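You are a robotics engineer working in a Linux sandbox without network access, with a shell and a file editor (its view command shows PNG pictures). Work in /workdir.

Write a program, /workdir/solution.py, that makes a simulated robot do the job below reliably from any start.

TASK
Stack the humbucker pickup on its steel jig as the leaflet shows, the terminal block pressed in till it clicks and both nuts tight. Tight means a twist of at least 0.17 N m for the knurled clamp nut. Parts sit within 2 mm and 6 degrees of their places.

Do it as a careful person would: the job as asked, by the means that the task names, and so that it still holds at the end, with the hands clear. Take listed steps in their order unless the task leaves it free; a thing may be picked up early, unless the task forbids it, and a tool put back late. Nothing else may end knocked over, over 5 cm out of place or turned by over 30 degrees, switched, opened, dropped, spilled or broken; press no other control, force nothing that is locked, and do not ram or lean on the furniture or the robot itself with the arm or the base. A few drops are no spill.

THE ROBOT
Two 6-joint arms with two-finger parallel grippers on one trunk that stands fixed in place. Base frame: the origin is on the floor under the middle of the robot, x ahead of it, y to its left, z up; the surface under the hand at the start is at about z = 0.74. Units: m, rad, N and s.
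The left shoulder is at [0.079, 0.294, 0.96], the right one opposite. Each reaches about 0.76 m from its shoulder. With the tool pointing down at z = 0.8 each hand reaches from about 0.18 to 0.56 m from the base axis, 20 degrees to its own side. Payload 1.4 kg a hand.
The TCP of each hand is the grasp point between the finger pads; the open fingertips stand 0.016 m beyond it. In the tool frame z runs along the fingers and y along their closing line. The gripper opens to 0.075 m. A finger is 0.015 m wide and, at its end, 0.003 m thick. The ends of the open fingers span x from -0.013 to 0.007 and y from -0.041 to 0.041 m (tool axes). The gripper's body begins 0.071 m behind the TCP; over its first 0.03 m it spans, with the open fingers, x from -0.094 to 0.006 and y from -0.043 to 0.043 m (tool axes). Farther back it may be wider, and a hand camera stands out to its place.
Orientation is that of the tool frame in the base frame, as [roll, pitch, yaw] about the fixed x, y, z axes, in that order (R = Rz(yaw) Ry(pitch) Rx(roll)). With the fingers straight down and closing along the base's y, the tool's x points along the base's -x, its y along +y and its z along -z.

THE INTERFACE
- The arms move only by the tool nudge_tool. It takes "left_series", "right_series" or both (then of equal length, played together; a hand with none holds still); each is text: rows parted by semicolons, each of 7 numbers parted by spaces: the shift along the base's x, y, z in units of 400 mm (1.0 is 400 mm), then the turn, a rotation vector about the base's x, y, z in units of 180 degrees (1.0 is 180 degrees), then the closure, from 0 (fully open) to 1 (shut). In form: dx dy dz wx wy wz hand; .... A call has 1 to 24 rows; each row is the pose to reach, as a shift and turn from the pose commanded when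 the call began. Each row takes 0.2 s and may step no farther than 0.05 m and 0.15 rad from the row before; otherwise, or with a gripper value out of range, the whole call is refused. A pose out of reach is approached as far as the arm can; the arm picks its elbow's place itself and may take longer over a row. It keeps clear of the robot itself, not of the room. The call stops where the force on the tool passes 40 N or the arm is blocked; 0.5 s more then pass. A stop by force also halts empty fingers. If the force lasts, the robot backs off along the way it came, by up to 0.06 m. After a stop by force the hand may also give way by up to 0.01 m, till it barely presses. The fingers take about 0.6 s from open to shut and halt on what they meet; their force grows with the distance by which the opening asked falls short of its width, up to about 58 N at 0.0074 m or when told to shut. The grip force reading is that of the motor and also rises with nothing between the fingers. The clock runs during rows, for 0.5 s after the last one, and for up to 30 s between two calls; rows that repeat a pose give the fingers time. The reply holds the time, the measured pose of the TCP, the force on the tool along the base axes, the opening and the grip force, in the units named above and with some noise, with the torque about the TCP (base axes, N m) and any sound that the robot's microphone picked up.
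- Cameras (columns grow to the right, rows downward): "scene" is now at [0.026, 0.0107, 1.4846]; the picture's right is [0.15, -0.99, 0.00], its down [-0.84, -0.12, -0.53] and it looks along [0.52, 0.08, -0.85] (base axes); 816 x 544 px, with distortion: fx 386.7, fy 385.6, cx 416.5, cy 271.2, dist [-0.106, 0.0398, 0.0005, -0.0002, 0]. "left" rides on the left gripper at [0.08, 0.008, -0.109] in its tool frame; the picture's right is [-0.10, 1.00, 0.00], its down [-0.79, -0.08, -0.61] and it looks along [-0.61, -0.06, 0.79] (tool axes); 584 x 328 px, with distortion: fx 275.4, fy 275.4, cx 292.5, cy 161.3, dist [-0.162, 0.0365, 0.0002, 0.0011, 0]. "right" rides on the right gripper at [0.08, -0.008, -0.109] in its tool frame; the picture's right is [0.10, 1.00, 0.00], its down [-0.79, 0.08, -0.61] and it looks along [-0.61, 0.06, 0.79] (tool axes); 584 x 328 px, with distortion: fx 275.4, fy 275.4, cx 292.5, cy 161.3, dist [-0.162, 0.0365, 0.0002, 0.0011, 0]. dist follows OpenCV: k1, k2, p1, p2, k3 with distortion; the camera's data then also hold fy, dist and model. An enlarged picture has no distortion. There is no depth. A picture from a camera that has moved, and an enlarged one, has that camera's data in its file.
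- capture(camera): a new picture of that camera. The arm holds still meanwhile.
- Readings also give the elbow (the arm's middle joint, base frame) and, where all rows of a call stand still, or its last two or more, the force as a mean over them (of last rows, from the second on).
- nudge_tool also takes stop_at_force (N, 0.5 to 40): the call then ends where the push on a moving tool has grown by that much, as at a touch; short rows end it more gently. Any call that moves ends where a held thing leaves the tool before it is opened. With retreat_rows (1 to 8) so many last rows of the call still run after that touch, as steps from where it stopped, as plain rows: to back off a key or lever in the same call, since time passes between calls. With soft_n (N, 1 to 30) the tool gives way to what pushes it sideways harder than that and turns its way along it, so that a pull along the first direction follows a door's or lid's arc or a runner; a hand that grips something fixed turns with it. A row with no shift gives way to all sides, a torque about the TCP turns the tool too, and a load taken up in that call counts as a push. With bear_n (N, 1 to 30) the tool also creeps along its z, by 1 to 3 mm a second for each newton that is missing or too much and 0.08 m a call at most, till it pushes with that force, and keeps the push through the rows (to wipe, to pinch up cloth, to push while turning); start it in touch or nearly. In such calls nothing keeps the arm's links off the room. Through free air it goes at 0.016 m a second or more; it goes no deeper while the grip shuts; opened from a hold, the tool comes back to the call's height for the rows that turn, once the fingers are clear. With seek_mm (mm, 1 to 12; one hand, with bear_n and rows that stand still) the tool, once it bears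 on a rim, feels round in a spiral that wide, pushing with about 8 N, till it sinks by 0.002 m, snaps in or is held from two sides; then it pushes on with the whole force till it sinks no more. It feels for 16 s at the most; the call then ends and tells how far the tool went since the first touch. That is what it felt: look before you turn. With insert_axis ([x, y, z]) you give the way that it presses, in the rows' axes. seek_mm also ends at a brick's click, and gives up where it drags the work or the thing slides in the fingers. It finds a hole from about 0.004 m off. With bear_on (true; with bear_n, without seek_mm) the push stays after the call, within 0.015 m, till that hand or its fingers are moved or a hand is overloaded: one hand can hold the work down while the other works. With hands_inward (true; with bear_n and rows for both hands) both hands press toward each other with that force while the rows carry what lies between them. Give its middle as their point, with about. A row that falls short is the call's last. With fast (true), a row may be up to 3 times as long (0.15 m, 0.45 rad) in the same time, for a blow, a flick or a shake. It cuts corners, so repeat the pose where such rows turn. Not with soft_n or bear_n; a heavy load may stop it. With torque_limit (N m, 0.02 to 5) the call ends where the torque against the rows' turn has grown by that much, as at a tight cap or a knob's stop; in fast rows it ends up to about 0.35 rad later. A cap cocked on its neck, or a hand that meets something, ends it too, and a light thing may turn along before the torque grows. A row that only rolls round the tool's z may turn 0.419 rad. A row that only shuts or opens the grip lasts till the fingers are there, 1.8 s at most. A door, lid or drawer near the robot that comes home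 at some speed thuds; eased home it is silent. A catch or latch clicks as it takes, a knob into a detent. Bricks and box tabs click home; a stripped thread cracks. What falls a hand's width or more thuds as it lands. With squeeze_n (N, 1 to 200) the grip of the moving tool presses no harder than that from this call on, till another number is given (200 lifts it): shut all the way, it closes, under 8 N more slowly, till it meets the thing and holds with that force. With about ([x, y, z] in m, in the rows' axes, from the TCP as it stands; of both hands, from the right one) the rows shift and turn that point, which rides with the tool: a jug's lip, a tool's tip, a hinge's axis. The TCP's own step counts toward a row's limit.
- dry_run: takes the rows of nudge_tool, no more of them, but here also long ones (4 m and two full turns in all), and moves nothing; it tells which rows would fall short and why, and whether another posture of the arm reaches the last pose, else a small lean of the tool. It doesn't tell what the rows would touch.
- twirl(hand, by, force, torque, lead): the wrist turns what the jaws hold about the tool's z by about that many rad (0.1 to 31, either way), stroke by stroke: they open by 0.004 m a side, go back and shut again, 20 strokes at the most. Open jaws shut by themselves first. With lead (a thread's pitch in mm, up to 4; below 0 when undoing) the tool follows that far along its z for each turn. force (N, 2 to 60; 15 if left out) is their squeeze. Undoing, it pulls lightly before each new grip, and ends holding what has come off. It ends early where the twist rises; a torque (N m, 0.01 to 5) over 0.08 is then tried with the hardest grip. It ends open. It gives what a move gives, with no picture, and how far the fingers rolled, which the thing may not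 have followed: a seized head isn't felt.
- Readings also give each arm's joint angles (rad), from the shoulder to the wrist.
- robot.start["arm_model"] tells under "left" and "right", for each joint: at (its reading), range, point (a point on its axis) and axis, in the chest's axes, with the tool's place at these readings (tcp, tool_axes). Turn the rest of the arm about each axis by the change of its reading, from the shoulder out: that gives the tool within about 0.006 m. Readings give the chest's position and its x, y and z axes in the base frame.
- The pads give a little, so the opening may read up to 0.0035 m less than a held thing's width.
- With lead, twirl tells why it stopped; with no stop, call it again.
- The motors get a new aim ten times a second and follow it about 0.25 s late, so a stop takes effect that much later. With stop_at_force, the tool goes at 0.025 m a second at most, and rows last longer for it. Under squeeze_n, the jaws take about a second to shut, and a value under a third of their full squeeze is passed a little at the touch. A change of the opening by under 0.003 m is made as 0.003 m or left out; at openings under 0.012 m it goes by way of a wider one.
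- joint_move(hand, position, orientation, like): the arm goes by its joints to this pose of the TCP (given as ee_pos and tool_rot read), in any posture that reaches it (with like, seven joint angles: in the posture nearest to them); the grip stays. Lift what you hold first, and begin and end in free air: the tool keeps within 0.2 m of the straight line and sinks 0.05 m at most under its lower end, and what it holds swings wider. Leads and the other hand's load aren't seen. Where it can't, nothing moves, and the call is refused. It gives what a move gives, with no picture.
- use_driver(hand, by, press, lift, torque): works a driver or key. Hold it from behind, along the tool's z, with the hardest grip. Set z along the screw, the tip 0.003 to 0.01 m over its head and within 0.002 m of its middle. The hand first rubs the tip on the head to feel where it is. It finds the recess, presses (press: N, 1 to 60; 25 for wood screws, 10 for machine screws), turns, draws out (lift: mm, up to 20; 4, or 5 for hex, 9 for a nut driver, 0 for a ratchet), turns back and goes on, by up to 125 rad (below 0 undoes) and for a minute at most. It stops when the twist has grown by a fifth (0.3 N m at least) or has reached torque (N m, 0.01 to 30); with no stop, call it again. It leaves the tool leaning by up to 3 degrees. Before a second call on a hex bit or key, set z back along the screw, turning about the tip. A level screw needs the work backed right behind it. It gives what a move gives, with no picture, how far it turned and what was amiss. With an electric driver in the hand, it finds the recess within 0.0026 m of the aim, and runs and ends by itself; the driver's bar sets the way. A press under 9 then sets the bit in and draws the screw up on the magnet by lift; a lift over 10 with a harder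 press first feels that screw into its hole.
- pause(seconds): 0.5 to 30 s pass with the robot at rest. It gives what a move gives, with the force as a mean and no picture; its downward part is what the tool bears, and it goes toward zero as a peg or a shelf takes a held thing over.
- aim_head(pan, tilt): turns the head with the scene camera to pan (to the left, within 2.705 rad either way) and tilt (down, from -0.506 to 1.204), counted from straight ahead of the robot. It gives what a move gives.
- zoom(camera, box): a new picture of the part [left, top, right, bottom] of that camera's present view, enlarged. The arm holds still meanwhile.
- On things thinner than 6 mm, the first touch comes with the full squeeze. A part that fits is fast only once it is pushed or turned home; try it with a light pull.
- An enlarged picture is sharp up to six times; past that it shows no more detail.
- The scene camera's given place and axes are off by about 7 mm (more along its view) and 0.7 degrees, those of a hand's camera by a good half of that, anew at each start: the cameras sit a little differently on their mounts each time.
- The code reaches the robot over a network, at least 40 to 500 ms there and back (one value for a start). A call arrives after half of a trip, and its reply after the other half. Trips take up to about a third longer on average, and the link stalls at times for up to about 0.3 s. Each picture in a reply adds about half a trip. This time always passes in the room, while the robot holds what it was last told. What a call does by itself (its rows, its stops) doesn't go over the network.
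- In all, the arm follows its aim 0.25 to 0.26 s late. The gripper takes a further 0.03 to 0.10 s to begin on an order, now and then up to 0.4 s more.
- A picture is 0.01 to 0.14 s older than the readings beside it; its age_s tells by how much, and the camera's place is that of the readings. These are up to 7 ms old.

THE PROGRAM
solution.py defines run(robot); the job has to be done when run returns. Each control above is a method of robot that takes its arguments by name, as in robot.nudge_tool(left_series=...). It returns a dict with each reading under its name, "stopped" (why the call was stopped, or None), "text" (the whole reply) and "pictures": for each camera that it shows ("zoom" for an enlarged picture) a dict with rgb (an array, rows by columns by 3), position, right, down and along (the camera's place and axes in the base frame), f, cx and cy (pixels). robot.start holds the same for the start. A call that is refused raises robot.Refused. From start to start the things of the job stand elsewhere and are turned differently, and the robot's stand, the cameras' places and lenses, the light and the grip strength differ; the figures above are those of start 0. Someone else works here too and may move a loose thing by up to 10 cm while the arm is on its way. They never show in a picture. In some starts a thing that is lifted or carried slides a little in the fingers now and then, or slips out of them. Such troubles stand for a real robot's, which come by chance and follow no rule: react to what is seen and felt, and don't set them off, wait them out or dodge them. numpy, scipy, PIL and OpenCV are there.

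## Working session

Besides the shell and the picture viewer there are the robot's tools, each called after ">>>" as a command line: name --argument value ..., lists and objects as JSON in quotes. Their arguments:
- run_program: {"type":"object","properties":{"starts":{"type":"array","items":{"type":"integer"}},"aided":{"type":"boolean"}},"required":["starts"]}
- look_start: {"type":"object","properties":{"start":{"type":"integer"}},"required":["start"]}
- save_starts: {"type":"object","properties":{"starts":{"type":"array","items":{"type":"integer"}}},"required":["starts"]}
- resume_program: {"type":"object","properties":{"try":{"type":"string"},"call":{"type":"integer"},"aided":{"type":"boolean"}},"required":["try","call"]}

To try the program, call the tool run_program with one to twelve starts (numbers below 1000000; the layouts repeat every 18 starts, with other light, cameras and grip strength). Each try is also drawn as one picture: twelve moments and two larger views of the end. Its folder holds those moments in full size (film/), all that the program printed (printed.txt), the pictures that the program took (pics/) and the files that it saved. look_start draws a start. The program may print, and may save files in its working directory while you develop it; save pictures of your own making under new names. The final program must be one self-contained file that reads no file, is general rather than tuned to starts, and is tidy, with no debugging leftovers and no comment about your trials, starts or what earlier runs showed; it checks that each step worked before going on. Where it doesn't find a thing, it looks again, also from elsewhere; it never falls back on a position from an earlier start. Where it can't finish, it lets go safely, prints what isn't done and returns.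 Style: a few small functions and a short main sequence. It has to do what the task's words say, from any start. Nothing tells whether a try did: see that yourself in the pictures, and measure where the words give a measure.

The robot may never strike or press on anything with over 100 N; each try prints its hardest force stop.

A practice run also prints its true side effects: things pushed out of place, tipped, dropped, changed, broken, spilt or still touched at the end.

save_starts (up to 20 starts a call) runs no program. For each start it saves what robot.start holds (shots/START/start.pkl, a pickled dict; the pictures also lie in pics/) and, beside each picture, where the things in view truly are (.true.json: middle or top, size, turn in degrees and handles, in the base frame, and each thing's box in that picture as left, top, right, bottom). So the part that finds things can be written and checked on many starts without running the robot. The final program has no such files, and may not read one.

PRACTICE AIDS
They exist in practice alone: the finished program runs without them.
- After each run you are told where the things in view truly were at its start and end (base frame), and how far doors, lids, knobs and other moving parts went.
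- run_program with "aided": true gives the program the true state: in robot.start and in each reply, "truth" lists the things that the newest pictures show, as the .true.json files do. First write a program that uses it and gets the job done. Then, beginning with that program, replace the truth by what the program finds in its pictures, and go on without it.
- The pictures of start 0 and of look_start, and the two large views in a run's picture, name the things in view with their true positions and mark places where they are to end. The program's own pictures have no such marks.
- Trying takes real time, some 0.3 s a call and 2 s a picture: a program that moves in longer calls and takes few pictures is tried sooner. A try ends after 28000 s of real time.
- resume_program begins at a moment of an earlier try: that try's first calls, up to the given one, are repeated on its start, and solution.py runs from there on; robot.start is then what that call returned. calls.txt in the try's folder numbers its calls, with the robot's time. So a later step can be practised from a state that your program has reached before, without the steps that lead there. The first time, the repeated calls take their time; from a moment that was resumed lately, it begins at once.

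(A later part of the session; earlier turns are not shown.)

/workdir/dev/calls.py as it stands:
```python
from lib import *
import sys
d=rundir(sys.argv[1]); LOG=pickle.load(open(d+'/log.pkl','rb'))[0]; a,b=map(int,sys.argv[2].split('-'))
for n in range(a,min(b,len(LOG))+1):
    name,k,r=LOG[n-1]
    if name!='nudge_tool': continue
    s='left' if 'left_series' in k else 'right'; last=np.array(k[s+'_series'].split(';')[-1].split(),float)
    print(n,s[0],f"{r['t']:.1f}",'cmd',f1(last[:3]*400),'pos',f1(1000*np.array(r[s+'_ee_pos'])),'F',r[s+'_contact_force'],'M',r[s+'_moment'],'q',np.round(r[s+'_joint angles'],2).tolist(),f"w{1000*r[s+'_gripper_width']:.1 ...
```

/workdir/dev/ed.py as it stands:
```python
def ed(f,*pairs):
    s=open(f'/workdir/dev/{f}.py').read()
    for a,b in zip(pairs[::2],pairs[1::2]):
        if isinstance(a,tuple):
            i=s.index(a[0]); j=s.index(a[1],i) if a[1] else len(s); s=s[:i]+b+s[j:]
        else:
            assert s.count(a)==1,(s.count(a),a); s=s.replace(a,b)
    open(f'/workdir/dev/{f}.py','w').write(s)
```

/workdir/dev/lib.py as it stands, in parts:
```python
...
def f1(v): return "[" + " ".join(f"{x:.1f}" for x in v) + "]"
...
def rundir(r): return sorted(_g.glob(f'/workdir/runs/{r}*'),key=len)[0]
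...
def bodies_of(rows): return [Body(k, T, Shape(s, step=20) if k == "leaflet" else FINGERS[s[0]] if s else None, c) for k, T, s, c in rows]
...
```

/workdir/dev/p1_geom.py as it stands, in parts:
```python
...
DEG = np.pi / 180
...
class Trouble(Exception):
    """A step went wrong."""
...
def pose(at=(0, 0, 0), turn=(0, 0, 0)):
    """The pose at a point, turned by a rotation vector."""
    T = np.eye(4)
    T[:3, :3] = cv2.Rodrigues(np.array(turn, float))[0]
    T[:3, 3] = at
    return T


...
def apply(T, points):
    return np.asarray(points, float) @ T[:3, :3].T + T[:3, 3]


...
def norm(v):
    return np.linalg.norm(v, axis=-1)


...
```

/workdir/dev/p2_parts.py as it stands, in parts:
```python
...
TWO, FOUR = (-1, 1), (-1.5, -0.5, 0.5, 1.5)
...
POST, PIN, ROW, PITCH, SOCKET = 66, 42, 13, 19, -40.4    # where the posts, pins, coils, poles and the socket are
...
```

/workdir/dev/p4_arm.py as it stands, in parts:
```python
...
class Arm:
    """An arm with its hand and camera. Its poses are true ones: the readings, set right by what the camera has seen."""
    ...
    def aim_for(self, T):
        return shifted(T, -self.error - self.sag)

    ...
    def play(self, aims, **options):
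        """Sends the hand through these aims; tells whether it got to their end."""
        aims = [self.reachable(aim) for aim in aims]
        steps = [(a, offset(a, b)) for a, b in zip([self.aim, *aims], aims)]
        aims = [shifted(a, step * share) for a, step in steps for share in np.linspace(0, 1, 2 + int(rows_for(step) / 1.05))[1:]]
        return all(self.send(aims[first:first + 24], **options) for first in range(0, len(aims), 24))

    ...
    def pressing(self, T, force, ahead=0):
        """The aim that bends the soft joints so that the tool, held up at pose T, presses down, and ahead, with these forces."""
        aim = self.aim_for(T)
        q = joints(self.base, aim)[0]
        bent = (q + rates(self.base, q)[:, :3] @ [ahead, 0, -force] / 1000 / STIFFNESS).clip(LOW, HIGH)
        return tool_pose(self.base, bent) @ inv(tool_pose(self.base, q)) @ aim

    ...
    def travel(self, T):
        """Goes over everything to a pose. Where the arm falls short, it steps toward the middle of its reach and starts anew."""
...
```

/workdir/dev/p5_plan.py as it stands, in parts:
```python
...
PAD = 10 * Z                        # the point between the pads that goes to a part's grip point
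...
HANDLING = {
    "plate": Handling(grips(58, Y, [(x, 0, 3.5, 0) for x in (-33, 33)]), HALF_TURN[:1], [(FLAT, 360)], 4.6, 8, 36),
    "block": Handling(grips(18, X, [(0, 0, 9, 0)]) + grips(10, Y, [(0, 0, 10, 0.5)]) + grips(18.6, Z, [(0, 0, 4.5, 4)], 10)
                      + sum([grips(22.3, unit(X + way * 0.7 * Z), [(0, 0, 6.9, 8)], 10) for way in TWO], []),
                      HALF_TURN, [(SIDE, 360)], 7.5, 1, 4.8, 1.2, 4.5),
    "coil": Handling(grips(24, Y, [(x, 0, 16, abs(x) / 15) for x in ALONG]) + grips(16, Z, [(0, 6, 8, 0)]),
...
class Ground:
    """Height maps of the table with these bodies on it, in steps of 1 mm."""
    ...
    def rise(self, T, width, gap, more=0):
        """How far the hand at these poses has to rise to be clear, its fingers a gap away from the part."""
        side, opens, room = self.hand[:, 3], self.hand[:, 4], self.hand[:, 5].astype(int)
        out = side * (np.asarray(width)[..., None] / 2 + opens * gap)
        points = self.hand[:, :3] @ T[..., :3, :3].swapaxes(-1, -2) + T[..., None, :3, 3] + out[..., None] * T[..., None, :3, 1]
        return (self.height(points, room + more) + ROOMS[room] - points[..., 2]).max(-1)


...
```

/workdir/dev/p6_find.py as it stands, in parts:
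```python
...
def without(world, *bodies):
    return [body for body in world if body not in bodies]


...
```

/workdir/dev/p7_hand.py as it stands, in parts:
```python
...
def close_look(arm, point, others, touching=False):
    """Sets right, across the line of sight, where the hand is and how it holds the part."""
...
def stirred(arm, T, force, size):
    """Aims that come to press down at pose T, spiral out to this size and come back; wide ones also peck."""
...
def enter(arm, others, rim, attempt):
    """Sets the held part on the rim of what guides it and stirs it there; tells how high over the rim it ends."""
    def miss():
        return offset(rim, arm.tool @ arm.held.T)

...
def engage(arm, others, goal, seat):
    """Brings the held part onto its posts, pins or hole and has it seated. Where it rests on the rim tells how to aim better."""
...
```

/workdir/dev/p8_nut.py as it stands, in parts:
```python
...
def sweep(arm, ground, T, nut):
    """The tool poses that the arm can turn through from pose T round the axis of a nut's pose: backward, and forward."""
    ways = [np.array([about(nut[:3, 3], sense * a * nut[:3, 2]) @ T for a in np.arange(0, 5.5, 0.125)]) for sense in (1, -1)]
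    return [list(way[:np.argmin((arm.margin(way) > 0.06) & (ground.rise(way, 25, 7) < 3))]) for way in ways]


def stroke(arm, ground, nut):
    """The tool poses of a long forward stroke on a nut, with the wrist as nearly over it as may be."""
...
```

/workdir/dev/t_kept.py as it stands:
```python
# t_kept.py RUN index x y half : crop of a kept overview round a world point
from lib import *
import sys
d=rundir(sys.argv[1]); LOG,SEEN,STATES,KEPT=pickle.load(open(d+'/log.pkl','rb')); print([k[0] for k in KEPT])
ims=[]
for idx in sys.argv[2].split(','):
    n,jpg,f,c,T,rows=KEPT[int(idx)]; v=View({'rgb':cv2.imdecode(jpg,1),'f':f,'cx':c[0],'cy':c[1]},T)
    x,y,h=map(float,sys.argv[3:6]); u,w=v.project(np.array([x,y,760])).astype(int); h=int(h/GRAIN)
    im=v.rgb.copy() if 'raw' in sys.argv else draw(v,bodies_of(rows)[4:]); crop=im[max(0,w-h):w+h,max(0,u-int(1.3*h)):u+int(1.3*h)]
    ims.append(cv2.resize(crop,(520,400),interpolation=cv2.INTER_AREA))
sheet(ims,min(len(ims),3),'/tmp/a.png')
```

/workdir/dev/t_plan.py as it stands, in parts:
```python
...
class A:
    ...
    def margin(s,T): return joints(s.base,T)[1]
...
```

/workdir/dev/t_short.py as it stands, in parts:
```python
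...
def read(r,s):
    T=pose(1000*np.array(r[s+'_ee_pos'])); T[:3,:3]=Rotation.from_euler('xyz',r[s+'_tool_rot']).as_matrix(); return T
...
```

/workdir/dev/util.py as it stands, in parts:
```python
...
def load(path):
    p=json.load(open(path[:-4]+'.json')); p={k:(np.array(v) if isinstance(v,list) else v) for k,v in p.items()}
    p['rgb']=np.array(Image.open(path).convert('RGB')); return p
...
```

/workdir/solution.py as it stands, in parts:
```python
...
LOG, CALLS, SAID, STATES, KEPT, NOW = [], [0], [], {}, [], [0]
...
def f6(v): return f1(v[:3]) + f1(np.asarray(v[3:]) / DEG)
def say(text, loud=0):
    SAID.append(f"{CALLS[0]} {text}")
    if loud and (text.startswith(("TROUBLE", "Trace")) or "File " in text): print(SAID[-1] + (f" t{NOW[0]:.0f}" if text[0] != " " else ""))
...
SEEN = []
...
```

```bash
cd /workdir; pkill -f "sleep 120"; pkill -f mon.txt; pkill -f "while true"; awk 'NR%60<6' /tmp/mon.txt | head -24; grep Mem /tmp/mon.txt | sort -k3 -n | tail -2; grep -v "  close\|  hold" runs/030_start120/said.txt | awk '$1>=440' | cut -c1-170 | head -40
```

```text
03:45:24
Mem:            3984         353        3395          13         468        3631
  RSS %CPU COMMAND
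14524  0.2 /process_api --firecracker-init --addr 0.0.0.0:2024 --max-ws-buffer-size 32768 
04:05:24
Mem:            3984        2997         912          13         313         987
  RSS %CPU COMMAND
04:25:25
Mem:            3984        2844        1054          13         330        1139
  RSS %CPU COMMAND
04:45:25
Mem:            3984        2604        1315          13         312        1380
  RSS %CPU COMMAND
Mem:            3984        3170         759          13         297         814
Mem:            3984        3207         701          13         319         777
442  pick 0.79 0.96 tint 0.88  part [-0.0 -0.0 0.0][-0.0 0.0 0.0] err [3.1 -3.8 2.4][-1.9 -1.5 -2.4] miss [0.8 -0.0 22.9][-0.2 -0.5 -0.1]
444  pick 0.00 0.96 tint 0.85  part [0.0 0.0 0.0][-0.0 0.0 -0.0] err [3.0 -2.4 1.7][-1.9 -1.5 -2.4] miss [0.0 0.0 -0.7][-0.1 -0.1 -0.0]
449  wide 0.86 0.88 stack [-0.1 0.0 0.0][0.0 0.1 0.1] err [4.9 -3.6 3.6][-2.0 -0.8 -2.9] miss [-1.8 0.8 22.8][-0.2 0.4 -0.1]
451  hover miss [-0.9 0.1 4.8][-0.2 0.1 -0.3]
454  stir 3 miss [-2.9 -0.7 -1.0][0.1 0.9 0.3]
456  stir 4 miss [0.5 -0.9 -5.5][-0.9 1.1 -0.2]
461  placed 0.98 tint 0.99 off [0.2 0.1 1.1][-0.2 0.6 -0.0]
461 TROUBLE 17: list index out of range
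461 Traceback (most recent call last):
  File "solution.py", line 1813, in insist
    work()
    ~~~~^^
  File "solution.py", line 1785, in advance
    self.screw_down()
    ~~~~~~~~~~~~~~~^^
  File "solution.py", line 1771, in screw_down
    tighten(arm, nut, goal, others)
    ~~~~~~~^^^^^^^^^^^^^^^^^^^^^^^^
  File "solution.py", line 1575, in tighten
    arm.travel(pose(25 * Z) @ stroke(arm, ground, nut.T)[0])
                              ~~~~~~~~~~~~~~~~~~~~~~~~~~^^^
IndexError: list index out of range
461 checkpoint 17
473 stack 0.75
473 survey nu0.89
477  placed 0.98 tint 0.98 off [0.3 0.3 6.0][-0.1 0.6 -0.0]
477 TROUBLE 17: list index out of range
477 Traceback (most recent call last):
  File "solution.py", line 1813, in insist
    work()
    ~~~~^^
  File "solution.py", line 1785, in advance
    self.screw_down()
    ~~~~~~~~~~~~~~~^^
  File "solution.py", line 1771, in screw_down
    tighten(arm, nut, goal, others)
    ~~~~~~~^^^^^^^^^^^^^^^^^^^^^^^^
  File "solution.py", line 1575, in tighten
    arm.travel(pose(25 * Z) @ stroke(arm, ground, nut.T)[0])
                              ~~~~~~~~~~~~~~~~~~~~~~~~~~^^^
```

```bash
cd /workdir; awk '$1>=525 && $1<=610' runs/030_start117/said.txt | cut -c1-190; echo; awk '$1>=770 && $1<=830' runs/030_start117/said.txt | cut -c1-190
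```

```text
525  lower to 0.0 miss [-0.6 1.5 17.5][0.1 -0.1 0.3]
526  lower to 0.0 miss [-0.5 1.6 5.6][0.2 0.0 0.0]
527  lower to 0.0 miss [-0.4 1.3 -1.0][0.1 -0.1 0.1]
532  placed 0.95 tint 0.95 off [-0.2 0.8 0.1][-0.8 -0.3 0.0]
532 checkpoint 16
532 16 nut  at [529.6 181.3 756.9] left cost 2 tilt 2 skew 0 rest False
535  pick 0.81 0.99 tint 0.82  part [-0.0 -0.0 -0.0][0.0 -0.0 0.0] err [-1.3 -5.3 -0.0][0.7 2.0 -1.4] miss [1.5 -0.8 21.2][-0.5 0.5 0.1]
537  pick 0.00 0.98 tint 0.81  part [-0.0 0.0 -0.0][-0.0 0.0 -0.0] err [-1.5 -6.0 0.5][0.7 2.0 -1.4] miss [-0.1 -0.3 1.5][0.0 -0.1 -0.2]
538  closed 23.0 of 24.8 force 56.5 moved [-0.0 0.0 1.4][0.0 -0.1 -0.2]
543  wide 0.81 0.85 stack [-0.1 -0.1 0.0][0.0 -0.0 -0.2] err [-5.3 -4.1 -0.2][1.0 1.4 -1.5] miss [0.8 0.6 20.9][0.2 0.0 0.3]
543   hold 0.96 [0.4 0.5 -1.1][0.8 -0.1 -0.0] tries (0.0, 0, 1)
545   close 0.79 hold 0.94 [-0.1 0.3 0.1][0.3 -0.1 -0.0] err [-5.3 -5.0 -0.7][1.0 1.4 -1.5]
545  hover miss [-0.5 -0.3 3.7][0.4 0.1 -0.0]
548   close 0.74 hold 0.89 [-0.0 -0.5 -0.4][0.6 -0.1 -0.0] err [-5.4 -5.2 -0.9][1.0 1.4 -1.5]
548  stir 3 miss [-1.9 0.4 -3.5][1.1 0.3 -0.2]
550   close 0.68 hold 0.95 [0.1 0.1 0.1][0.6 -0.1 -0.0] err [-4.6 -5.7 -1.1][1.0 1.4 -1.5]
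550  stir 4 miss [1.4 0.1 -4.0][1.4 0.0 0.0]
555  placed 0.21 tint 0.07 off [-0.1 0.2 2.0][-0.2 -0.1 0.0]
559  placed 0.28 tint 0.04 off [0.1 0.6 -0.0][-0.2 -0.1 0.0]
563  placed 0.32 tint 0.06 off [1.6 0.1 5.0][-0.2 0.3 0.0]
563 TROUBLE 16: it is not to be seen in its place
563 checkpoint 16
573 stack 0.81
573 survey nu0.89
573 16 nut  at [586.9 -53.8 756.9] right cost 5 tilt 32 skew 0 rest False
577  pick 0.82 0.99 tint 0.55  part [0.0 0.0 -0.0][0.0 -0.0 -0.0] err [-4.1 -19.0 -9.7][0.2 4.4 -1.1] miss [-1.2 -2.0 21.0][0.2 0.3 0.3]
579  touched -0.4
581  pick 0.00 0.94 tint 0.40  part [-0.1 -0.0 0.0][0.0 -0.0 -0.0] err [-3.7 -19.0 -10.3][0.2 4.4 -1.1] miss [1.0 0.5 0.5][0.2 -0.3 0.1]
582  closed 22.1 of 24.8 force 55.7 moved [1.1 0.8 0.3][0.2 -0.5 0.1]
586  wide 0.86 0.82 stack [0.1 -0.1 0.0][0.0 -0.0 0.1] err [-0.5 -23.6 -12.5][-1.7 3.9 -0.9] miss [-2.1 -3.4 18.0][-0.5 0.4 0.3]
586   hold 0.99 [0.3 0.1 -0.6][0.1 -0.2 0.0] tries (0.0, 0, 1)
588   close 0.50 hold 0.85 [-0.1 0.3 0.2][0.2 -0.3 0.0] err [-0.4 -24.1 -13.0][-1.7 3.9 -0.9]
588  hover miss [-0.4 -0.5 4.2][0.1 -0.3 -0.1]
591   close 0.54 hold 0.93 [0.0 0.0 0.0][0.1 -0.1 -0.0] err [0.3 -24.0 -11.7][-1.7 3.9 -0.9]
591  stir 3 miss [-1.7 -1.9 -1.3][-0.5 0.7 0.0]
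593   close 0.64 hold 0.91 [0.1 0.1 0.2][0.3 -0.4 -0.0] err [-0.0 -23.4 -11.4][-1.7 3.9 -0.9]
593  stir 4 miss [1.5 0.8 -1.5][0.2 -0.2 0.1]
595   close 0.56 hold 0.93 [0.1 0.1 0.2][0.3 -0.4 -0.0] err [1.2 -24.9 -11.6][-1.7 3.9 -0.9]
595  stir 4.5 miss [0.4 -0.3 -1.3][0.7 -0.6 0.0]
597   close 0.46 hold 0.95 [0.0 0.0 0.0][0.2 -0.2 -0.0] err [-0.7 -24.7 -13.9][-1.7 3.9 -0.9]
597  hover miss [-2.0 0.2 1.1][0.2 -0.1 0.0]
599   close 0.57 hold 0.96 [-0.0 0.0 -0.0][-0.1 0.0 0.0] err [-0.3 -24.5 -13.1][-1.7 3.9 -0.9]
599  hover miss [0.5 -1.8 3.1][-0.3 0.3 0.1]
602   close 0.56 hold 0.95 [0.0 0.0 0.0][0.1 -0.1 -0.0] err [0.9 -24.8 -11.9][-1.7 3.9 -0.9]
602  stir 3 miss [-0.8 -1.6 -1.0][-0.5 0.5 0.2]
604   close 0.53 hold 0.97 [0.2 0.1 0.3][0.6 -0.8 -0.0] err [-0.1 -24.0 -12.2][-1.7 3.9 -0.9]
604  stir 4 miss [-0.2 0.5 -1.1][0.4 -0.4 0.1]
606   close 0.57 hold 0.95 [0.1 0.1 0.1][0.2 -0.3 -0.0] err [0.0 -23.6 -11.5][-1.7 3.9 -0.9]
606  stir 4.5 miss [0.9 0.8 -1.2][0.7 -0.8 0.0]
608   close 0.49 hold 1.00 [-0.0 0.0 -0.0][0.1 -0.1 -0.0] err [0.1 -24.9 -12.8][-1.7 3.9 -0.9]
608  hover miss [-0.0 0.1 7.4][0.2 -0.4 0.1]

770 checkpoint 17
783 survey 
796 survey 
796 TROUBLE 17: it is not to be seen
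796 checkpoint 17
806 stack 0.79
806 survey 
816 survey 
829 survey 
829 TROUBLE 17: it is not to be seen
829 checkpoint 17
```

```bash
cd /workdir/dev; export OMP_NUM_THREADS=1 OPENBLAS_NUM_THREADS=1; python calls.py 030_start117 544-553 | cut -c1-150; python show.py x0.9 030_start117 545 548 550 555 559 563; cp /tmp/a.png /tmp/b.png; python t_kept.py 030_start117 3,4,5 560 100 75 raw; cd ../runs; grep -h -A12 " nut  at" 030_start1{14,22,21,23,12,08,13,15}/said.txt | grep "stir\|placed\|hover" | cut -c1-70 | head -0
```

```text
544 l 1446.1 cmd [-0.8 -0.8 -9.9] pos [475.0 111.8 827.1] F [0.2, -0.4, -0.7] M [-0.01, 0.0, -0.03] q [0.34, 0.77, 0.0, 1.38, 0.98, 1.59, 1.76] w22.7 
546 l 1448.4 cmd [-1.5 2.0 -7.5] pos [474.4 112.3 822.6] F [-1.2, 0.4, 0.2] M [-0.01, -0.02, 0.0] q [0.34, 0.77, 0.0, 1.38, 0.97, 1.59, 1.76] w22.7 
547 l 1452.9 cmd [-4.0 3.0 -7.2] pos [473.8 113.1 820.3] F [2.0, 0.2, 2.1] M [0.01, 0.03, -0.05] q [0.34, 0.78, 0.0, 1.39, 0.97, 1.59, 1.76] w22.1 
549 l 1458.1 cmd [2.0 -0.3 0.1] pos [476.3 113.3 820.0] F [-3.9, 1.6, 1.3] M [-0.01, -0.05, 0.05] q [0.33, 0.78, 0.0, 1.38, 0.96, 1.58, 1.76] w22.1 
551 l 1460.9 cmd [3.3 -1.5 4.8] pos [476.4 112.4 820.2] F [-3.7, 1.9, 0.5] M [0.02, -0.04, -0.04] q [0.33, 0.77, 0.0, 1.4, 0.94, 1.57, 1.75] w22.1 
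552 l 1462.4 cmd [0.0 0.0 0.0] pos [477.0 113.7 820.9] F [0.3, -1.0, 0.7] M [0.0, -0.05, -0.01] q [0.32, 0.77, 0.0, 1.4, 0.94, 1.57, 1.75] w38.9 
553 l 1464.9 cmd [1.9 -1.1 31.2] pos [477.4 113.5 846.6] F [2.0, -1.0, -0.4] M [0.0, 0.02, -0.03] q [0.32, 0.74, 0.0, 1.35, 1.03, 1.57, 1.75] w38.9 
6
[13, 81, 118, 573, 783, 796, 806, 816, 829, 839, 849, 862, 872, 882, 895, 905, 915, 928, 938, 948, 961, 971, 981, 994, 1004, 1014, 1027, 1037, 1047, 1060]
```

View /tmp/b.png

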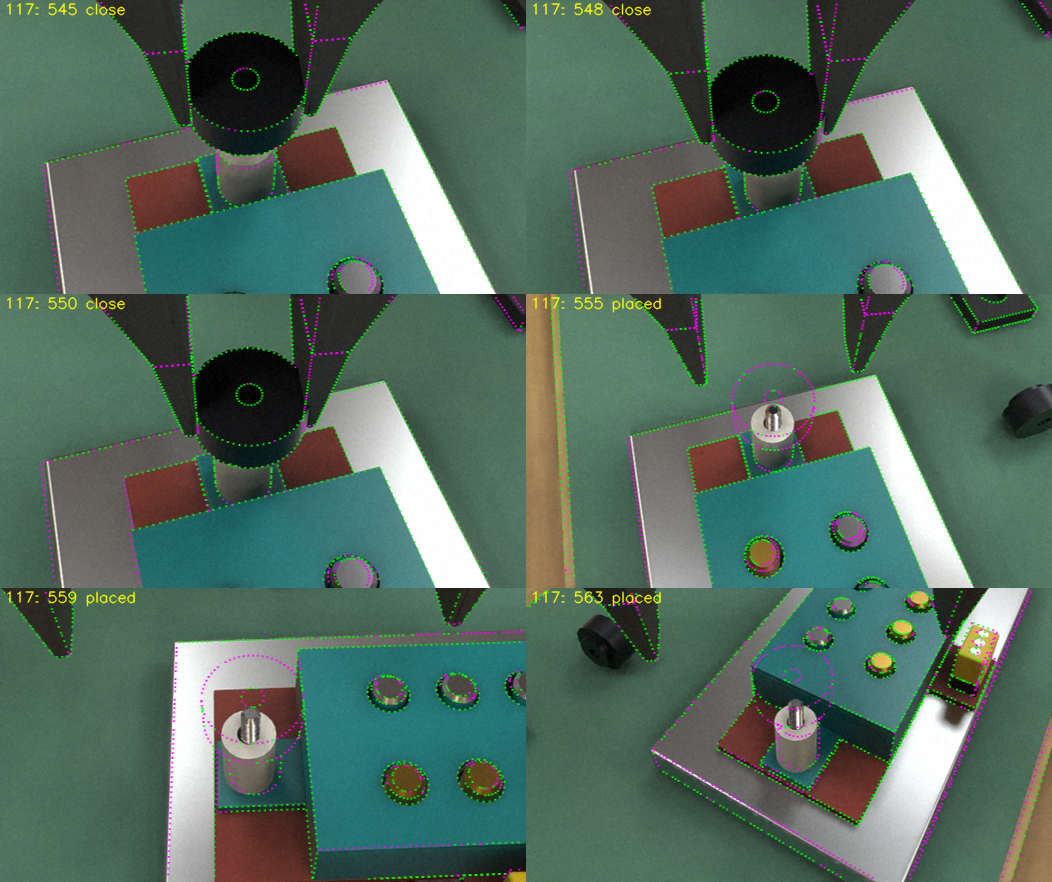

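View /tmp/a.png

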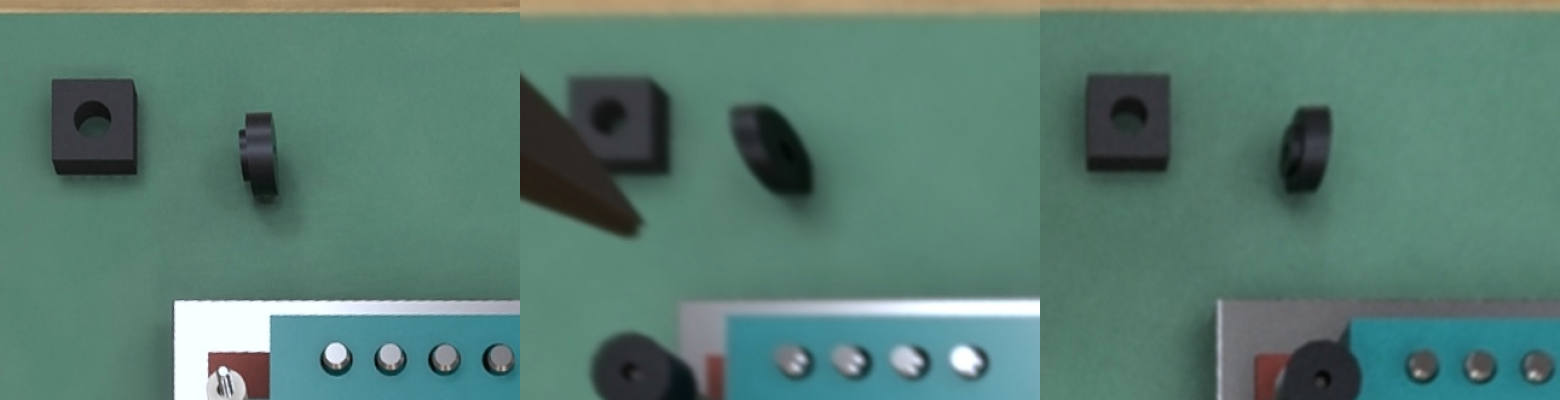

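```bash
cd /workdir/runs; python3 - <<'E'
import glob,re
for d in sorted(glob.glob('02[789]*')+glob.glob('030*')):
    try: L=open(d+'/said.txt').read().split('\n')
    except: continue
    cur=None
    for l in L:
        m=re.match(r'\d+ (\d+) (\w+) .* tilt (\S+)',l)
        if m:
            if cur: print(cur)
            cur=f"{d[1:3]}_{d[9:]} {m[1]} t{m[3]}:" if m[2]=='nut' else None
        elif cur:
            if m:=re.search(r'stir \S+ miss \[(\S+) (\S+) (\S+)\]',l): cur+=f" ({m[1]},{m[2]},{m[3]})"
            elif 'hover' in l and not cur.endswith('|'): cur+=' |'
            elif m:=re.search(r'placed (\S+) .*off \[\S+ \S+ (\S+)\]',l): cur+=f" P{m[1]}/{m[2]}"
    if cur: print(cur)
E
```

```text
28_52 16 t18: | (-2.2,-0.5,-0.8) (1.4,-0.7,-1.0) (0.3,0.4,-5.7) P0.98/-0.5
28_52 17 t32:
28_52 17 t20: | (-1.4,0.7,-0.0) (-1.0,0.1,-5.0) P0.99/-0.4 P0.98/4.6
28_53 16 t22:
28_53 16 t5: | (-2.5,0.3,-2.9) (1.0,-0.0,-2.9) (0.3,-1.2,-3.0) | (-1.4,-1.3,-5.5) P0.95/-1.5 P0.97/3.2
28_53 17 t40: | (-3.0,1.3,-0.9) (-0.8,-0.1,-5.7) P0.99/-0.7
28_57 16 t30: | (-1.9,1.2,-0.7) (1.2,-0.6,-5.5) P0.98/-0.5
28_57 17 t32: | (-1.5,-1.4,-0.3) (-0.5,0.2,-5.0) P0.96/-0.8
29_19 16 t37: | (-1.5,-2.2,-0.6) (0.9,1.3,-5.4) P0.92/-0.4
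29_19 17 t40: | (-3.0,-1.7,-1.8) (2.5,-1.7,-2.2) (2.2,2.2,-2.1) | (-1.2,-2.4,-1.3) (1.6,0.4,-1.4) (0.1,2.3,-1.4) | (-1.7,-0.5,-0.5) (1.3,-0.6,-0.6) (0.6,0.7,-5.4) P0.91/-0.4
29_29 16 t27: | (-2.2,0.7,0.5) (-0.6,-0.0,-4.5) P0.96/0.4
29_29 17 t40: | (-2.4,-1.4,-1.1) (1.8,1.7,-3.3) (1.2,2.2,-5.8) P0.88/-0.5
29_38 16 t40: | (-2.7,2.4,-1.1) (3.6,-1.4,-1.4) (0.2,-0.5,-1.8) | (-1.9,1.5,-1.0) (0.6,-0.1,-1.0) (3.2,-1.8,-1.2) | (-1.0,1.1,-0.1) (-0.8,0.6,-5.0) P0.91/-0.6
29_38 17 t23: | (-1.7,-0.4,0.0) (2.6,-2.7,0.5) (-0.7,2.1,-5.2) P0.98/-0.4
29_44 16 t25: | (-2.6,1.4,-1.8) (3.4,-1.3,-1.7) (-0.2,-0.9,-1.7) | (-0.7,0.6,-1.2) (0.9,0.1,-0.7) (-0.6,0.1,-5.3) P0.98/-0.6
29_44 17 t25: | (-1.0,0.6,-0.6) (0.3,0.1,-5.1) P0.98/-0.2
29_46 16 t35: | (-1.0,1.1,-0.6) (0.2,-1.2,-3.8) P0.95/-0.0
29_46 17 t40: | (-2.1,-1.0,-0.3) (1.6,0.2,-0.5) (1.6,-0.1,-0.6) | (-2.0,-2.2,-0.3) (1.4,0.5,-0.3) (2.3,1.3,-0.4) | (-1.9,-1.1,0.3) (-1.2,0.2,-4.4) P0.90/-0.7
30_108 16 t20: | (-1.9,0.1,-0.4) (0.5,1.4,-5.6) P0.96/-0.4
30_108 17 t30: | (-0.6,1.7,-5.4) P0.92/-0.4
30_112 16 t40: | (-2.8,1.0,-0.5) (2.1,-1.4,-0.5) (1.7,-0.8,-0.5) | (-2.3,-0.5,-0.2) (-1.3,0.8,-5.4) P0.80/-0.8
30_112 17 t52:
30_112 17 t25: | (-1.8,-2.2,-1.9) (-1.1,1.4,-2.0) (2.0,-1.0,-1.9) | (-1.7,0.0,-1.1) (0.6,0.4,-5.4) P0.85/-0.4
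30_113 16 t2: | (-2.0,0.7,-1.7) (-1.2,0.5,-6.1) P0.93/-0.1
30_113 17 t22: | (-3.3,0.7,-1.3) (1.9,-0.3,-5.7) P0.98/-0.4
30_114 16 t35: | (-2.1,-1.2,-0.4) (-0.4,0.2,-5.7) P0.98/-0.3
30_114 17 t37: | (-1.9,-1.9,-0.5) (0.8,-0.8,-0.6) (-0.2,1.0,-5.3) P0.91/-0.3
30_115 16 t18: | (-1.9,0.6,-0.4) (0.3,-0.7,-5.1) P0.97/-0.3
30_115 17 t35: | (-1.2,1.1,-0.1) (-0.0,0.9,-4.8) P0.98/-0.3
30_117 16 t2: | (-1.9,0.4,-3.5) (1.4,0.1,-4.0) P0.21/2.0 P0.28/-0.0 P0.32/5.0
30_117 16 t32: | (-1.7,-1.9,-1.3) (1.5,0.8,-1.5) (0.4,-0.3,-1.3) | (-0.8,-1.6,-1.0) (-0.2,0.5,-1.1) (0.9,0.8,-1.2) | (-0.7,-0.9,-0.5) (1.0,1.3,-5.0) P0.84/-0.3 P0.91/4.8
30_120 16 t-0: | (-2.9,-0.7,-1.0) (0.5,-0.9,-5.5) P0.98/1.1 P0.98/6.0 P0.97/6.0 P0.97/6.0 P0.96/6.0 P0.97/6.0 P0.97/6.0 P0.95/6.0 P0.97/6.0
30_121 16 t32: | (-2.6,0.2,-0.2) (1.2,0.1,-5.4) P0.95/0.3
30_121 17 t35: | (-1.6,0.5,0.1) (-0.8,0.4,-4.7) P0.91/-0.3
30_122 16 t25: | (-3.4,1.1,-1.3) (2.1,-0.5,-1.3) (3.2,-1.0,-1.6) | (-2.6,-0.1,-0.3) (0.2,-0.1,-5.2) P0.96/-0.2
30_122 17 t30: | (-1.9,-0.0,-0.6) (0.9,0.5,-5.4) P0.98/-0.4
30_123 16 t27: | (-2.2,1.6,-0.9) (0.4,-0.6,-6.0) P0.96/-0.3
30_123 17 t37: | (-3.2,0.8,-0.1) (-0.5,0.3,-4.8) P0.98/-0.3
```

```bash
cd /workdir/dev; export OMP_NUM_THREADS=1 OPENBLAS_NUM_THREADS=1; sed -n 1,25p t_plan.py; cat > t_stroke.py <<'E'
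from lib import *
import sys
start=pickle.load(open('/workdir/shots/0/start.pkl','rb'))
R=type('R',(),{'start':start})
d=rundir('030_start120'); LOG,SEEN,STATES,KEPT=pickle.load(open(d+'/log.pkl','rb'))
W=bodies_of(KEPT[1][5]); arms=[Arm(R,s) for s in('left','right')]
arms[0].error=np.r_[4.9,-3.6,3.6,np.array([-2,-.8,-2.9])*DEG]
nut=[b for b in W if b.kind=='nut'][0]; jig=W[5]; print(f1(nut.middle),f1(nut.T[:3,2]/DEG))
ground=Ground(without(W,nut))
for side in TWO:
  N=jig.T@pose([side*POST,0,40])
  for arm in arms:
    yaw=np.arctan2(*(N[:3,3]-arm.base)[1::-1])
    for tilt in range(0,51,5):
        T=pose(apply(N,10*Z),np.cross(Z,N[:3,2]))@pose(turn=yaw*Z)@pose(turn=(180-tilt)*DEG*Y)@pose(-PAD)
        b,f=sweep(arm,ground,T,N); print(side,arm.side,tilt,'margin %.2f rise %.1f'%(arm.margin(T),ground.rise(T,25,7)),len(b),len(f),end=' | ')
    print()
E
python t_stroke.py
```

```text
from lib import *
import sys,time
class A:
    parked=False; failures=[]
    def __init__(s,y): s.base=np.array([60,y,960.]); s.side='L' if y>0 else 'R'
    mount=pose([80,0,-109])
    def margin(s,T): return joints(s.base,T)[1]
def world(s):
    return [Body(k,T,Shape(c,step=20)) if k=='leaflet' else Body(k,T,colour=c) for k,T,c in pickle.load(open(f'/workdir/dev/worlds/w{s}.pkl','rb'))]
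def tilt(T): return f'{np.arctan2(-T[2,0],-T[2,2])/DEG:.0f}'+(f'/{np.arcsin(T[2,1])/DEG:.0f}' if abs(T[2,1])>.1 else '')
def cost(arms,W,b,goal):
    return plan(arms,W,b,goal)[0]
def go(s,flip=False):
    arms=[A(300),A(-300)]; W=world(s); jig=[b for b in W if b.kind=='jig'][0]; t0=time.time()
    pl=[t for t in truth(s) if t['name']=='pickup base plate'][0]['centre']; G=pose([pl[0]*1000+94,pl[1]*1000-220,751],-np.pi/2*Z)@inv(W[0].T)
    for b in W: b.T=G@b.T
    if (jig.T[0,1]<0)!=flip: jig.T=jig.T@HALF_TURN[1]
    done=[jig]; out=f'{s}{"f" if flip else ""}: '
    for kind,col,gd,at in STEPS[1:]:
        goal=done[gd].T@pose(at); part=min([b for b in W if b.kind==kind and b.colour==col and b not in done],key=lambda b:cost(arms,W,b,goal)); txt=kind[:2]+col[:1]
        for n in range(4):
            plan.cost,_,arm,T,g,skew,rest=plan(arms,W,part,goal)
            if np.isinf(plan.cost): txt+=f' FAIL{f1(part.middle)}{f1(part.T[:3,0])}'; break
            txt+=f' {arm.side}{tilt(T)}'+(f's{skew/DEG:.0f}' if skew else '')+(f'c{plan.cost:.0f}' if n==0 else '')
            if rest is None:
[632.4 250.5 756.9] [0.0 0.0 57.3]
-1 left 0 margin 0.13 rise -12.6 17 18 | -1 left 5 margin 0.10 rise -13.4 17 18 | -1 left 10 margin 0.08 rise -14.3 16 17 | -1 left 15 margin 0.06 rise -15.4 0 0 | -1 left 20 margin 0.04 rise -16.4 0 0 | -1 left 25 margin 0.02 rise -17.3 0 0 | -1 left 30 margin 0.01 rise -18.3 0 0 | -1 left 35 margin -0.00 rise -19.2 0 0 | -1 left 40 margin -0.01 rise -20.2 0 0 | -1 left 45 margin -0.01 rise -21.1 0 0 | -1 left 50 margin -0.09 rise -22.0 0 0 | 
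-1 right 0 margin -0.61 rise -24.4 0 0 | -1 right 5 margin -0.52 rise -23.9 0 0 | -1 right 10 margin -0.42 rise -23.4 0 0 | -1 right 15 margin -0.34 rise -23.1 0 0 | -1 right 20 margin -0.25 rise -22.7 0 0 | -1 right 25 margin -0.17 rise -22.4 0 0 | -1 right 30 margin -0.09 rise -22.3 0 0 | -1 right 35 margin -0.02 rise -22.1 0 0 | -1 right 40 margin 0.00 rise -22.0 0 0 | -1 right 45 margin 0.01 rise -22.0 0 0 | -1 right 50 margin 0.01 rise -22.3 0 0 | 
1 left 0 margin 0.28 rise -25.3 17 18 | 1 left 5 margin 0.33 rise -24.8 16 18 | 1 left 10 margin 0.32 rise -24.4 16 17 | 1 left 15 margin 0.30 rise -24.0 16 17 | 1 left 20 margin 0.28 rise -23.6 15 17 | 1 left 25 margin 0.27 rise -23.4 15 16 | 1 left 30 margin 0.25 rise -23.2 15 16 | 1 left 35 margin 0.24 rise -23.1 14 15 | 1 left 40 margin 0.23 rise -23.0 14 15 | 1 left 45 margin 0.23 rise -23.0 13 14 | 1 left 50 margin 0.23 rise -22.3 13 14 | 
1 right 0 margin -0.48 rise -16.5 0 0 | 1 right 5 margin -0.39 rise -17.8 0 0 | 1 right 10 margin -0.31 rise -19.1 0 0 | 1 right 15 margin -0.22 rise -20.4 0 0 | 1 right 20 margin -0.14 rise -21.7 0 0 | 1 right 25 margin -0.07 rise -21.2 0 0 | 1 right 30 margin 0.01 rise -23.1 0 0 | 1 right 35 margin 0.08 rise -23.0 3 3 | 1 right 40 margin 0.14 rise -22.4 6 6 | 1 right 45 margin 0.20 rise -21.4 7 7 | 1 right 50 margin 0.21 rise -20.4 8 8 | 
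```

```bash
cd /workdir/dev; export OMP_NUM_THREADS=1 OPENBLAS_NUM_THREADS=1; python - <<'E'
from ed import ed
ed('p8_nut','for tilt in range(15, 51, 5):','for tilt in range(-15, 51, 5):','- tilt / 5,','- abs(tilt - 15) / 5,',
'''    ground, stopped, arm.asked = Ground(others), False, 39
    arm.travel(pose(25 * Z) @ stroke(arm, ground, nut.T)[0])
''','''    ground, stopped, arm.asked = Ground(others), False, 39
    if len(way := stroke(arm, ground, nut.T)) < 4:
        raise Trouble("the hand can't turn the nut where it is")
    arm.travel(pose(25 * Z) @ way[0])
''',
'''        way = stroke(arm, ground, nut.T)
        height = get_round''','''        way = stroke(arm, ground, nut.T) or way
        height = get_round''')
ed('p7_hand',
'"""Sets the held part on the rim of what guides it and stirs it there; tells how high over the rim it ends."""',
'"""Sets the held part on the rim of what guides it and stirs it there; tells whether it sank in, and how high over the rim it ends."""',
('    down = [arm.aim_for(pose(z * Z)','def engage('),
'''    arm.play([arm.aim_for(pose(z * Z) @ T) for z in (3.5, 2, 0.5)] + [arm.pressing(T, 1)])
    deep = -handling.sink
    for size in (3, 4, handling.stir):
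        arm.play(stirred(arm, T, 3.2, size))
        if miss()[2] > -5 or norm(miss()[:2]) > 4:
            close_look(arm, rim[:3, 3], others, True)
        say(f" stir {size} miss {f6(miss())}")   #D
        sunk = miss()[2] < deep
        if norm(miss()[:2]) > (handling.stir - 0.5 if sunk else 6):
            return False, 0
        if sunk:
            break
        if arm.held.kind == "nut" and size == 3:    # it sinks so little that this is counted from where it has rested
            deep = miss()[2] - 2.9
        T = pose(-miss()[:3] * [1, 1, 0]) @ T
    return sunk, miss()[2]


''',
'''    handling = HANDLING[arm.held.kind]
    rim = goal @ pose(handling.rim * Z)
    for attempt in range(6):
        height = enter(arm, others, rim, attempt)
        if height < -handling.sink and seat(arm, others, goal):
''','''    rim = goal @ pose(HANDLING[arm.held.kind].rim * Z)
    for attempt in range(6):
        sunk, height = enter(arm, others, rim, attempt)
        if sunk and seat(arm, others, goal):
''',
'min(4.5, handling.rim - handling.sink + 0.5) and not astray','min(4.5, handling.rim / 3) and not astray')
ed('p5_plan','3, 0, 5, 3.7, 4.5),','3, 0, 5, 4.6, 4.5),')
E
cd ../runs; awk '$1>=20 && $1<=45' 030_start113/said.txt | cut -c1-170;  awk '$1>=470 && $1<=560' 030_start113/said.txt | grep -v "  close\| pick" | cut -c1-170
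```

```text
20 bearings left 0.89 [1.0 9.5 1.0][1.5 0.0 -2.5] jig up [0.2 0.0 57.3]
30 TROUBLE 1: the hand's camera doesn't show what it should
30 checkpoint 1
42 survey pl0.66 co0.86 cob0.74 coc0.58 bl0.71 nu0.91 nu0.90 sl0.70 sl0.60 pob0.77 pos0.71 pob0.68 pos0.64 pob0.63 pos0.61 pob0.59 pos0.48
474  placed 0.90 tint 0.95 off [-0.4 0.1 0.2][0.1 -0.3 -0.0]
474 checkpoint 15
474 15 sleeve  at [631.0 67.2 761.0] left cost 6 tilt 40 skew 0 rest False
480  touched 3.3
489  wide 0.84 0.82 stack [0.2 0.2 -0.0][-0.0 -0.0 -0.0] err [1.5 10.8 -2.0][2.0 -1.3 -1.0] miss [-1.6 0.9 45.7][-0.0 -0.5 0.3]
489   hold 0.90 [-0.2 0.3 -0.8][2.8 0.9 0.0] tries (0.0, 0, 1)
491  hover miss [0.2 0.9 3.7][-0.0 0.4 0.1]
494  stir 3 miss [-9.4 7.2 -12.1][1.9 2.6 0.7]
496  hover miss [0.2 1.1 4.6][0.2 -0.6 -0.1]
499  stir 3 miss [-10.2 6.8 -12.3][2.0 2.6 0.9]
501  hover miss [0.9 -0.2 3.8][0.1 -0.2 0.1]
504  stir 3 miss [-10.8 6.7 -11.3][2.0 2.6 0.6]
506  hover miss [-0.9 0.3 3.7][0.2 -0.4 0.0]
509  stir 3 miss [-8.2 7.5 -11.6][2.0 2.3 0.8]
511  hover miss [0.8 1.5 6.0][-0.0 -0.1 0.1]
514  stir 3 miss [-2.5 2.8 -2.6][0.8 1.0 0.1]
516  stir 4 miss [1.2 -1.6 -2.7][0.6 0.3 0.1]
518  stir 5.5 miss [-1.9 1.1 -2.7][0.8 0.4 0.1]
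520  hover miss [-0.7 -0.2 4.6][0.1 -0.2 0.1]
523  stir 3 miss [-3.8 1.4 -2.9][0.8 0.8 -0.0]
525  stir 4 miss [1.4 -0.1 -2.9][0.4 -0.3 0.0]
527  stir 5.5 miss [0.0 1.2 -3.1][0.5 -0.7 0.1]
527 TROUBLE 15: it doesn't go in
527 checkpoint 15
531  rest err [3.1 8.4 -0.7][0.9 -1.3 -1.7] miss [-1.5 0.8 -1.4][0.5 -0.1 -0.2]
543 stack 0.74
543 survey nu0.91 nu0.91 sl0.70
543 15 sleeve  at [348.9 53.7 750.0] left cost 2 tilt 10 skew 0 rest False
554  wide 0.85 0.86 stack [0.2 -0.0 0.0][-0.0 0.0 -0.4] err [4.2 8.5 2.1][1.6 -0.2 -2.2] miss [0.5 -1.8 48.6][0.1 -0.1 -0.2]
554   hold 0.94 [-0.0 -0.1 -0.3][-0.4 -0.0 0.0] tries (0.0, 0, 1)
556  hover miss [-0.8 0.5 3.2][-0.3 -0.0 0.2]
558  stir 3 miss [-1.4 0.8 -9.1][0.2 0.5 0.1]
559  lower to 0.0 miss [-0.9 1.3 19.9][-0.1 -0.0 0.0]
560  lower to 0.0 miss [-0.8 1.0 19.7][0.0 -0.2 0.2]
```

```bash
cd /workdir/runs; awk '$1>=55 && $1<=290' 030_start115/said.txt | grep -v "  close\| pick\|  hold\|closed" | cut -c1-130 | head -90
```

```text
58  placed 0.94 tint 0.59 off [-0.3 0.2 -0.4][-0.3 0.6 0.1]
58 checkpoint 2
58 2 block  at [625.0 140.3 756.0] left cost 32 tilt 30 skew 0 rest [296.9 153.7 745.0]
64  touched -0.6
74  rest err [-6.9 4.9 0.7][1.4 1.5 0.2] miss [-0.2 0.1 2.2][-0.0 0.1 0.1]
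76 2 block  at [296.7 158.3 745.0] left cost 21 tilt -35 skew 0 rest False
82  touched -0.9
90  wide 0.74 0.90 stack [-2.5 -0.1 0.0][-0.0 -0.0 0.5] err [-6.3 3.8 -3.5][1.7 0.1 0.1] miss [-1.1 0.9 17.8][1.0 -0.6 -0.3]
92   lean 0.87 [0.2 0.3 5.1][-0.3 0.1 0.1]
93  hover miss [0.3 -0.4 4.8][0.2 0.3 -0.1]
96  stir 3 miss [-0.7 0.1 -3.1][-0.2 0.6 -0.2]
97   lean 0.86 [-0.2 0.0 2.2][-1.1 -0.3 0.1]
98  press 7 miss [-1.2 -0.3 0.7][-0.4 0.8 -0.4] F [1.3, -1.2, 5.7]
99   lean 0.88 [-0.2 -0.0 2.1][-0.8 -0.5 -0.2]
100  press 11 miss [-1.7 -0.4 0.3][-0.3 0.8 -0.5] F [1.3, -0.1, 9.2]
101   lean 0.88 [-0.3 0.0 1.8][-0.6 -0.3 -0.2]
102  press 15 miss [-1.3 0.4 -0.1][-0.1 0.6 -0.2] F [0.9, -0.3, 12.7]
103   lean 0.87 [-0.3 0.0 1.8][-0.2 -0.2 0.0]
104  press 19 miss [-1.4 0.7 0.1][-0.1 0.4 -0.1] F [-1.4, 0.8, 18.3]
105   lean 0.85 [-0.3 -0.0 1.7][-0.1 -0.2 0.0]
106  press 23 miss [-2.3 1.0 -0.4][0.1 0.4 0.1] F [1.7, -0.8, 20.6]
107   lean 0.88 [-0.3 0.1 1.8][0.0 -0.2 0.1]
108  press 26 miss [-2.1 1.5 -3.4][0.2 0.6 0.1] F [1.6, 0.1, 22.9]
109   lean 0.88 [-0.3 -0.1 1.7][-0.1 -0.2 0.3]
110  press 29 miss [-0.6 0.1 0.9][-0.2 0.3 0.3] F [0.6, 0.1, 26.6]
111   lean 0.87 [-0.3 -0.0 1.7][-0.2 -0.3 0.5]
112  press 29 miss [0.8 1.2 1.6][-0.3 -0.0 0.6] F [-0.1, -0.1, 26.6]
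116   lean 0.89 [-0.8 0.4 3.0][-0.3 0.4 0.0]
117  hover miss [0.4 0.6 2.7][0.7 0.3 -0.1]
120  stir 3 miss [-1.2 0.0 -3.1][-0.0 0.5 -0.6]
121   lean 0.87 [-0.0 0.0 2.2][-0.9 -0.1 -0.3]
122  press 7 miss [-0.9 0.2 0.6][-0.0 0.9 -0.4] F [1.6, -1.0, 5.8]
123   lean 0.88 [-0.1 0.0 2.1][-0.8 -0.1 -0.3]
124  press 11 miss [-1.4 -0.2 0.1][-0.3 0.8 -0.6] F [0.5, -0.9, 7.6]
125   lean 0.87 [0.0 -0.1 2.0][-0.4 -0.4 -0.3]
126  press 15 miss [-1.0 0.4 0.1][0.0 0.7 -0.3] F [-1.1, 0.6, 14.3]
127   lean 0.86 [0.0 0.1 1.9][-0.4 -0.0 -0.3]
128  press 19 miss [-1.8 2.1 -0.7][0.2 0.6 -0.3] F [-0.1, -0.7, 18.8]
129   lean 0.88 [-0.0 0.0 1.9][-0.2 -0.1 -0.2]
130  press 23 miss [-0.7 0.5 0.2][-0.2 0.3 -0.2] F [-0.3, 0.7, 21.0]
131   lean 0.86 [-0.2 0.0 1.7][-0.0 -0.2 -0.2]
132  press 26 miss [-2.2 1.0 -2.7][0.1 0.5 -0.3] F [1.2, -0.8, 22.7]
133   lean 0.88 [-0.2 0.0 1.7][0.1 -0.3 -0.1]
134  press 29 miss [-0.4 0.5 0.5][-0.3 0.1 -0.0] F [0.4, -0.7, 26.8]
135   lean 0.86 [-0.2 -0.1 1.7][-0.1 -0.4 -0.0]
136  press 29 miss [-0.3 -0.3 1.6][-0.4 0.1 0.1] F [0.2, 0.3, 28.2]
140   lean 0.88 [1.2 -0.2 5.9][-0.2 -0.3 0.1]
141  hover miss [-0.2 -1.4 5.6][-0.4 0.3 -0.1]
144  stir 3 miss [-2.7 0.2 -2.9][0.7 0.7 -0.5]
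145   lean 0.88 [-0.1 0.3 2.1][-0.8 0.6 -0.4]
146  press 7 miss [-0.8 -0.7 1.0][-0.0 0.5 -0.6] F [0.5, -0.3, 6.7]
147   lean 0.86 [-0.1 0.2 2.1][-0.3 0.0 -0.3]
148  press 11 miss [-1.0 0.6 0.5][0.2 0.5 -0.3] F [1.9, 0.0, 8.3]
149   lean 0.87 [-0.3 0.2 1.9][-0.1 0.1 -0.1]
150  press 15 miss [-0.5 1.5 -0.1][0.2 0.5 -0.0] F [-0.1, 0.1, 13.8]
151   lean 0.86 [-0.3 0.1 1.8][-0.2 -0.1 -0.1]
152  press 19 miss [-2.7 1.2 -0.7][0.1 0.7 -0.2] F [0.0, -0.3, 17.5]
153   lean 0.87 [-0.4 0.1 1.7][-0.2 -0.0 0.1]
154  press 23 miss [-0.9 0.7 -0.0][0.0 0.4 -0.0] F [0.0, 0.5, 20.7]
155   lean 0.87 [-0.3 0.1 1.7][-0.2 -0.1 0.1]
156  press 26 miss [-2.2 0.3 -2.9][0.2 0.6 -0.1] F [2.1, -1.6, 22.2]
157   lean 0.86 [-0.4 0.1 1.7][-0.2 -0.2 0.1]
158  press 29 miss [-1.3 -0.0 0.4][-0.3 0.3 -0.0] F [-0.4, 0.1, 27.7]
159   lean 0.86 [-0.4 0.0 1.6][0.0 -0.3 0.0]
160  press 29 miss [0.6 0.8 2.0][-0.3 -0.1 0.2] F [1.1, -0.2, 27.1]
164   lean 0.88 [0.1 -0.1 3.6][0.1 0.0 0.0]
165  hover miss [-0.1 -0.4 3.4][-0.2 -0.1 -0.1]
168  stir 3 miss [-1.5 -0.0 -2.9][0.1 0.8 -0.4]
169   lean 0.87 [-0.1 0.1 2.2][-0.9 0.0 -0.4]
170  press 7 miss [-0.6 0.3 0.2][-0.3 0.9 -0.6] F [-0.2, 1.4, 6.7]
171   lean 0.88 [-0.1 -0.0 2.1][-0.7 -0.3 -0.3]
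172  press 11 miss [-1.2 -0.2 0.4][-0.3 0.6 -0.5] F [-0.3, -0.3, 10.9]
173   lean 0.87 [0.0 0.0 2.0][-0.3 -0.3 -0.2]
174  press 15 miss [-1.6 0.3 0.4][0.2 0.7 -0.3] F [-0.2, 0.0, 14.8]
175   lean 0.86 [-0.0 -0.0 2.0][-0.4 0.0 -0.3]
176  press 19 miss [-3.3 0.7 -0.7][0.2 0.8 -0.5] F [1.5, -1.1, 17.6]
177   lean 0.89 [-0.0 -0.0 1.9][-0.2 -0.1 -0.3]
178  press 23 miss [0.0 1.2 0.2][0.0 0.5 -0.1] F [-0.3, 0.4, 21.5]
179   lean 0.86 [-0.2 0.0 1.8][-0.3 -0.1 -0.1]
180  press 26 miss [-1.6 1.4 -3.0][0.2 0.7 -0.1] F [1.0, -1.2, 21.6]
181   lean 0.87 [-0.2 0.0 1.7][-0.1 -0.3 -0.0]
182  press 29 miss [-1.0 -0.2 0.7][-0.3 0.2 -0.2] F [-0.4, 0.5, 28.9]
183   lean 0.86 [-0.3 0.2 1.6][-0.2 -0.3 -0.1]
184  press 29 miss [-0.5 -1.0 1.6][-0.4 0.0 -0.1] F [-0.2, 1.3, 26.8]
188   lean 0.87 [0.4 -0.3 4.3][0.3 0.2 -0.2]
189  hover miss [-0.3 -0.7 4.0][-0.1 -0.2 -0.3]
192  stir 3 miss [-1.7 0.4 0.3][0.5 0.3 -0.4]
194  stir 4 miss [2.0 -3.1 -2.7][-0.1 0.3 -0.7]
195   lean 0.87 [3.3 7.7 2.2][-0.6 -0.3 -0.8]
198   lean 0.87 [0.7 0.6 5.6][-0.1 -0.2 0.0]
```

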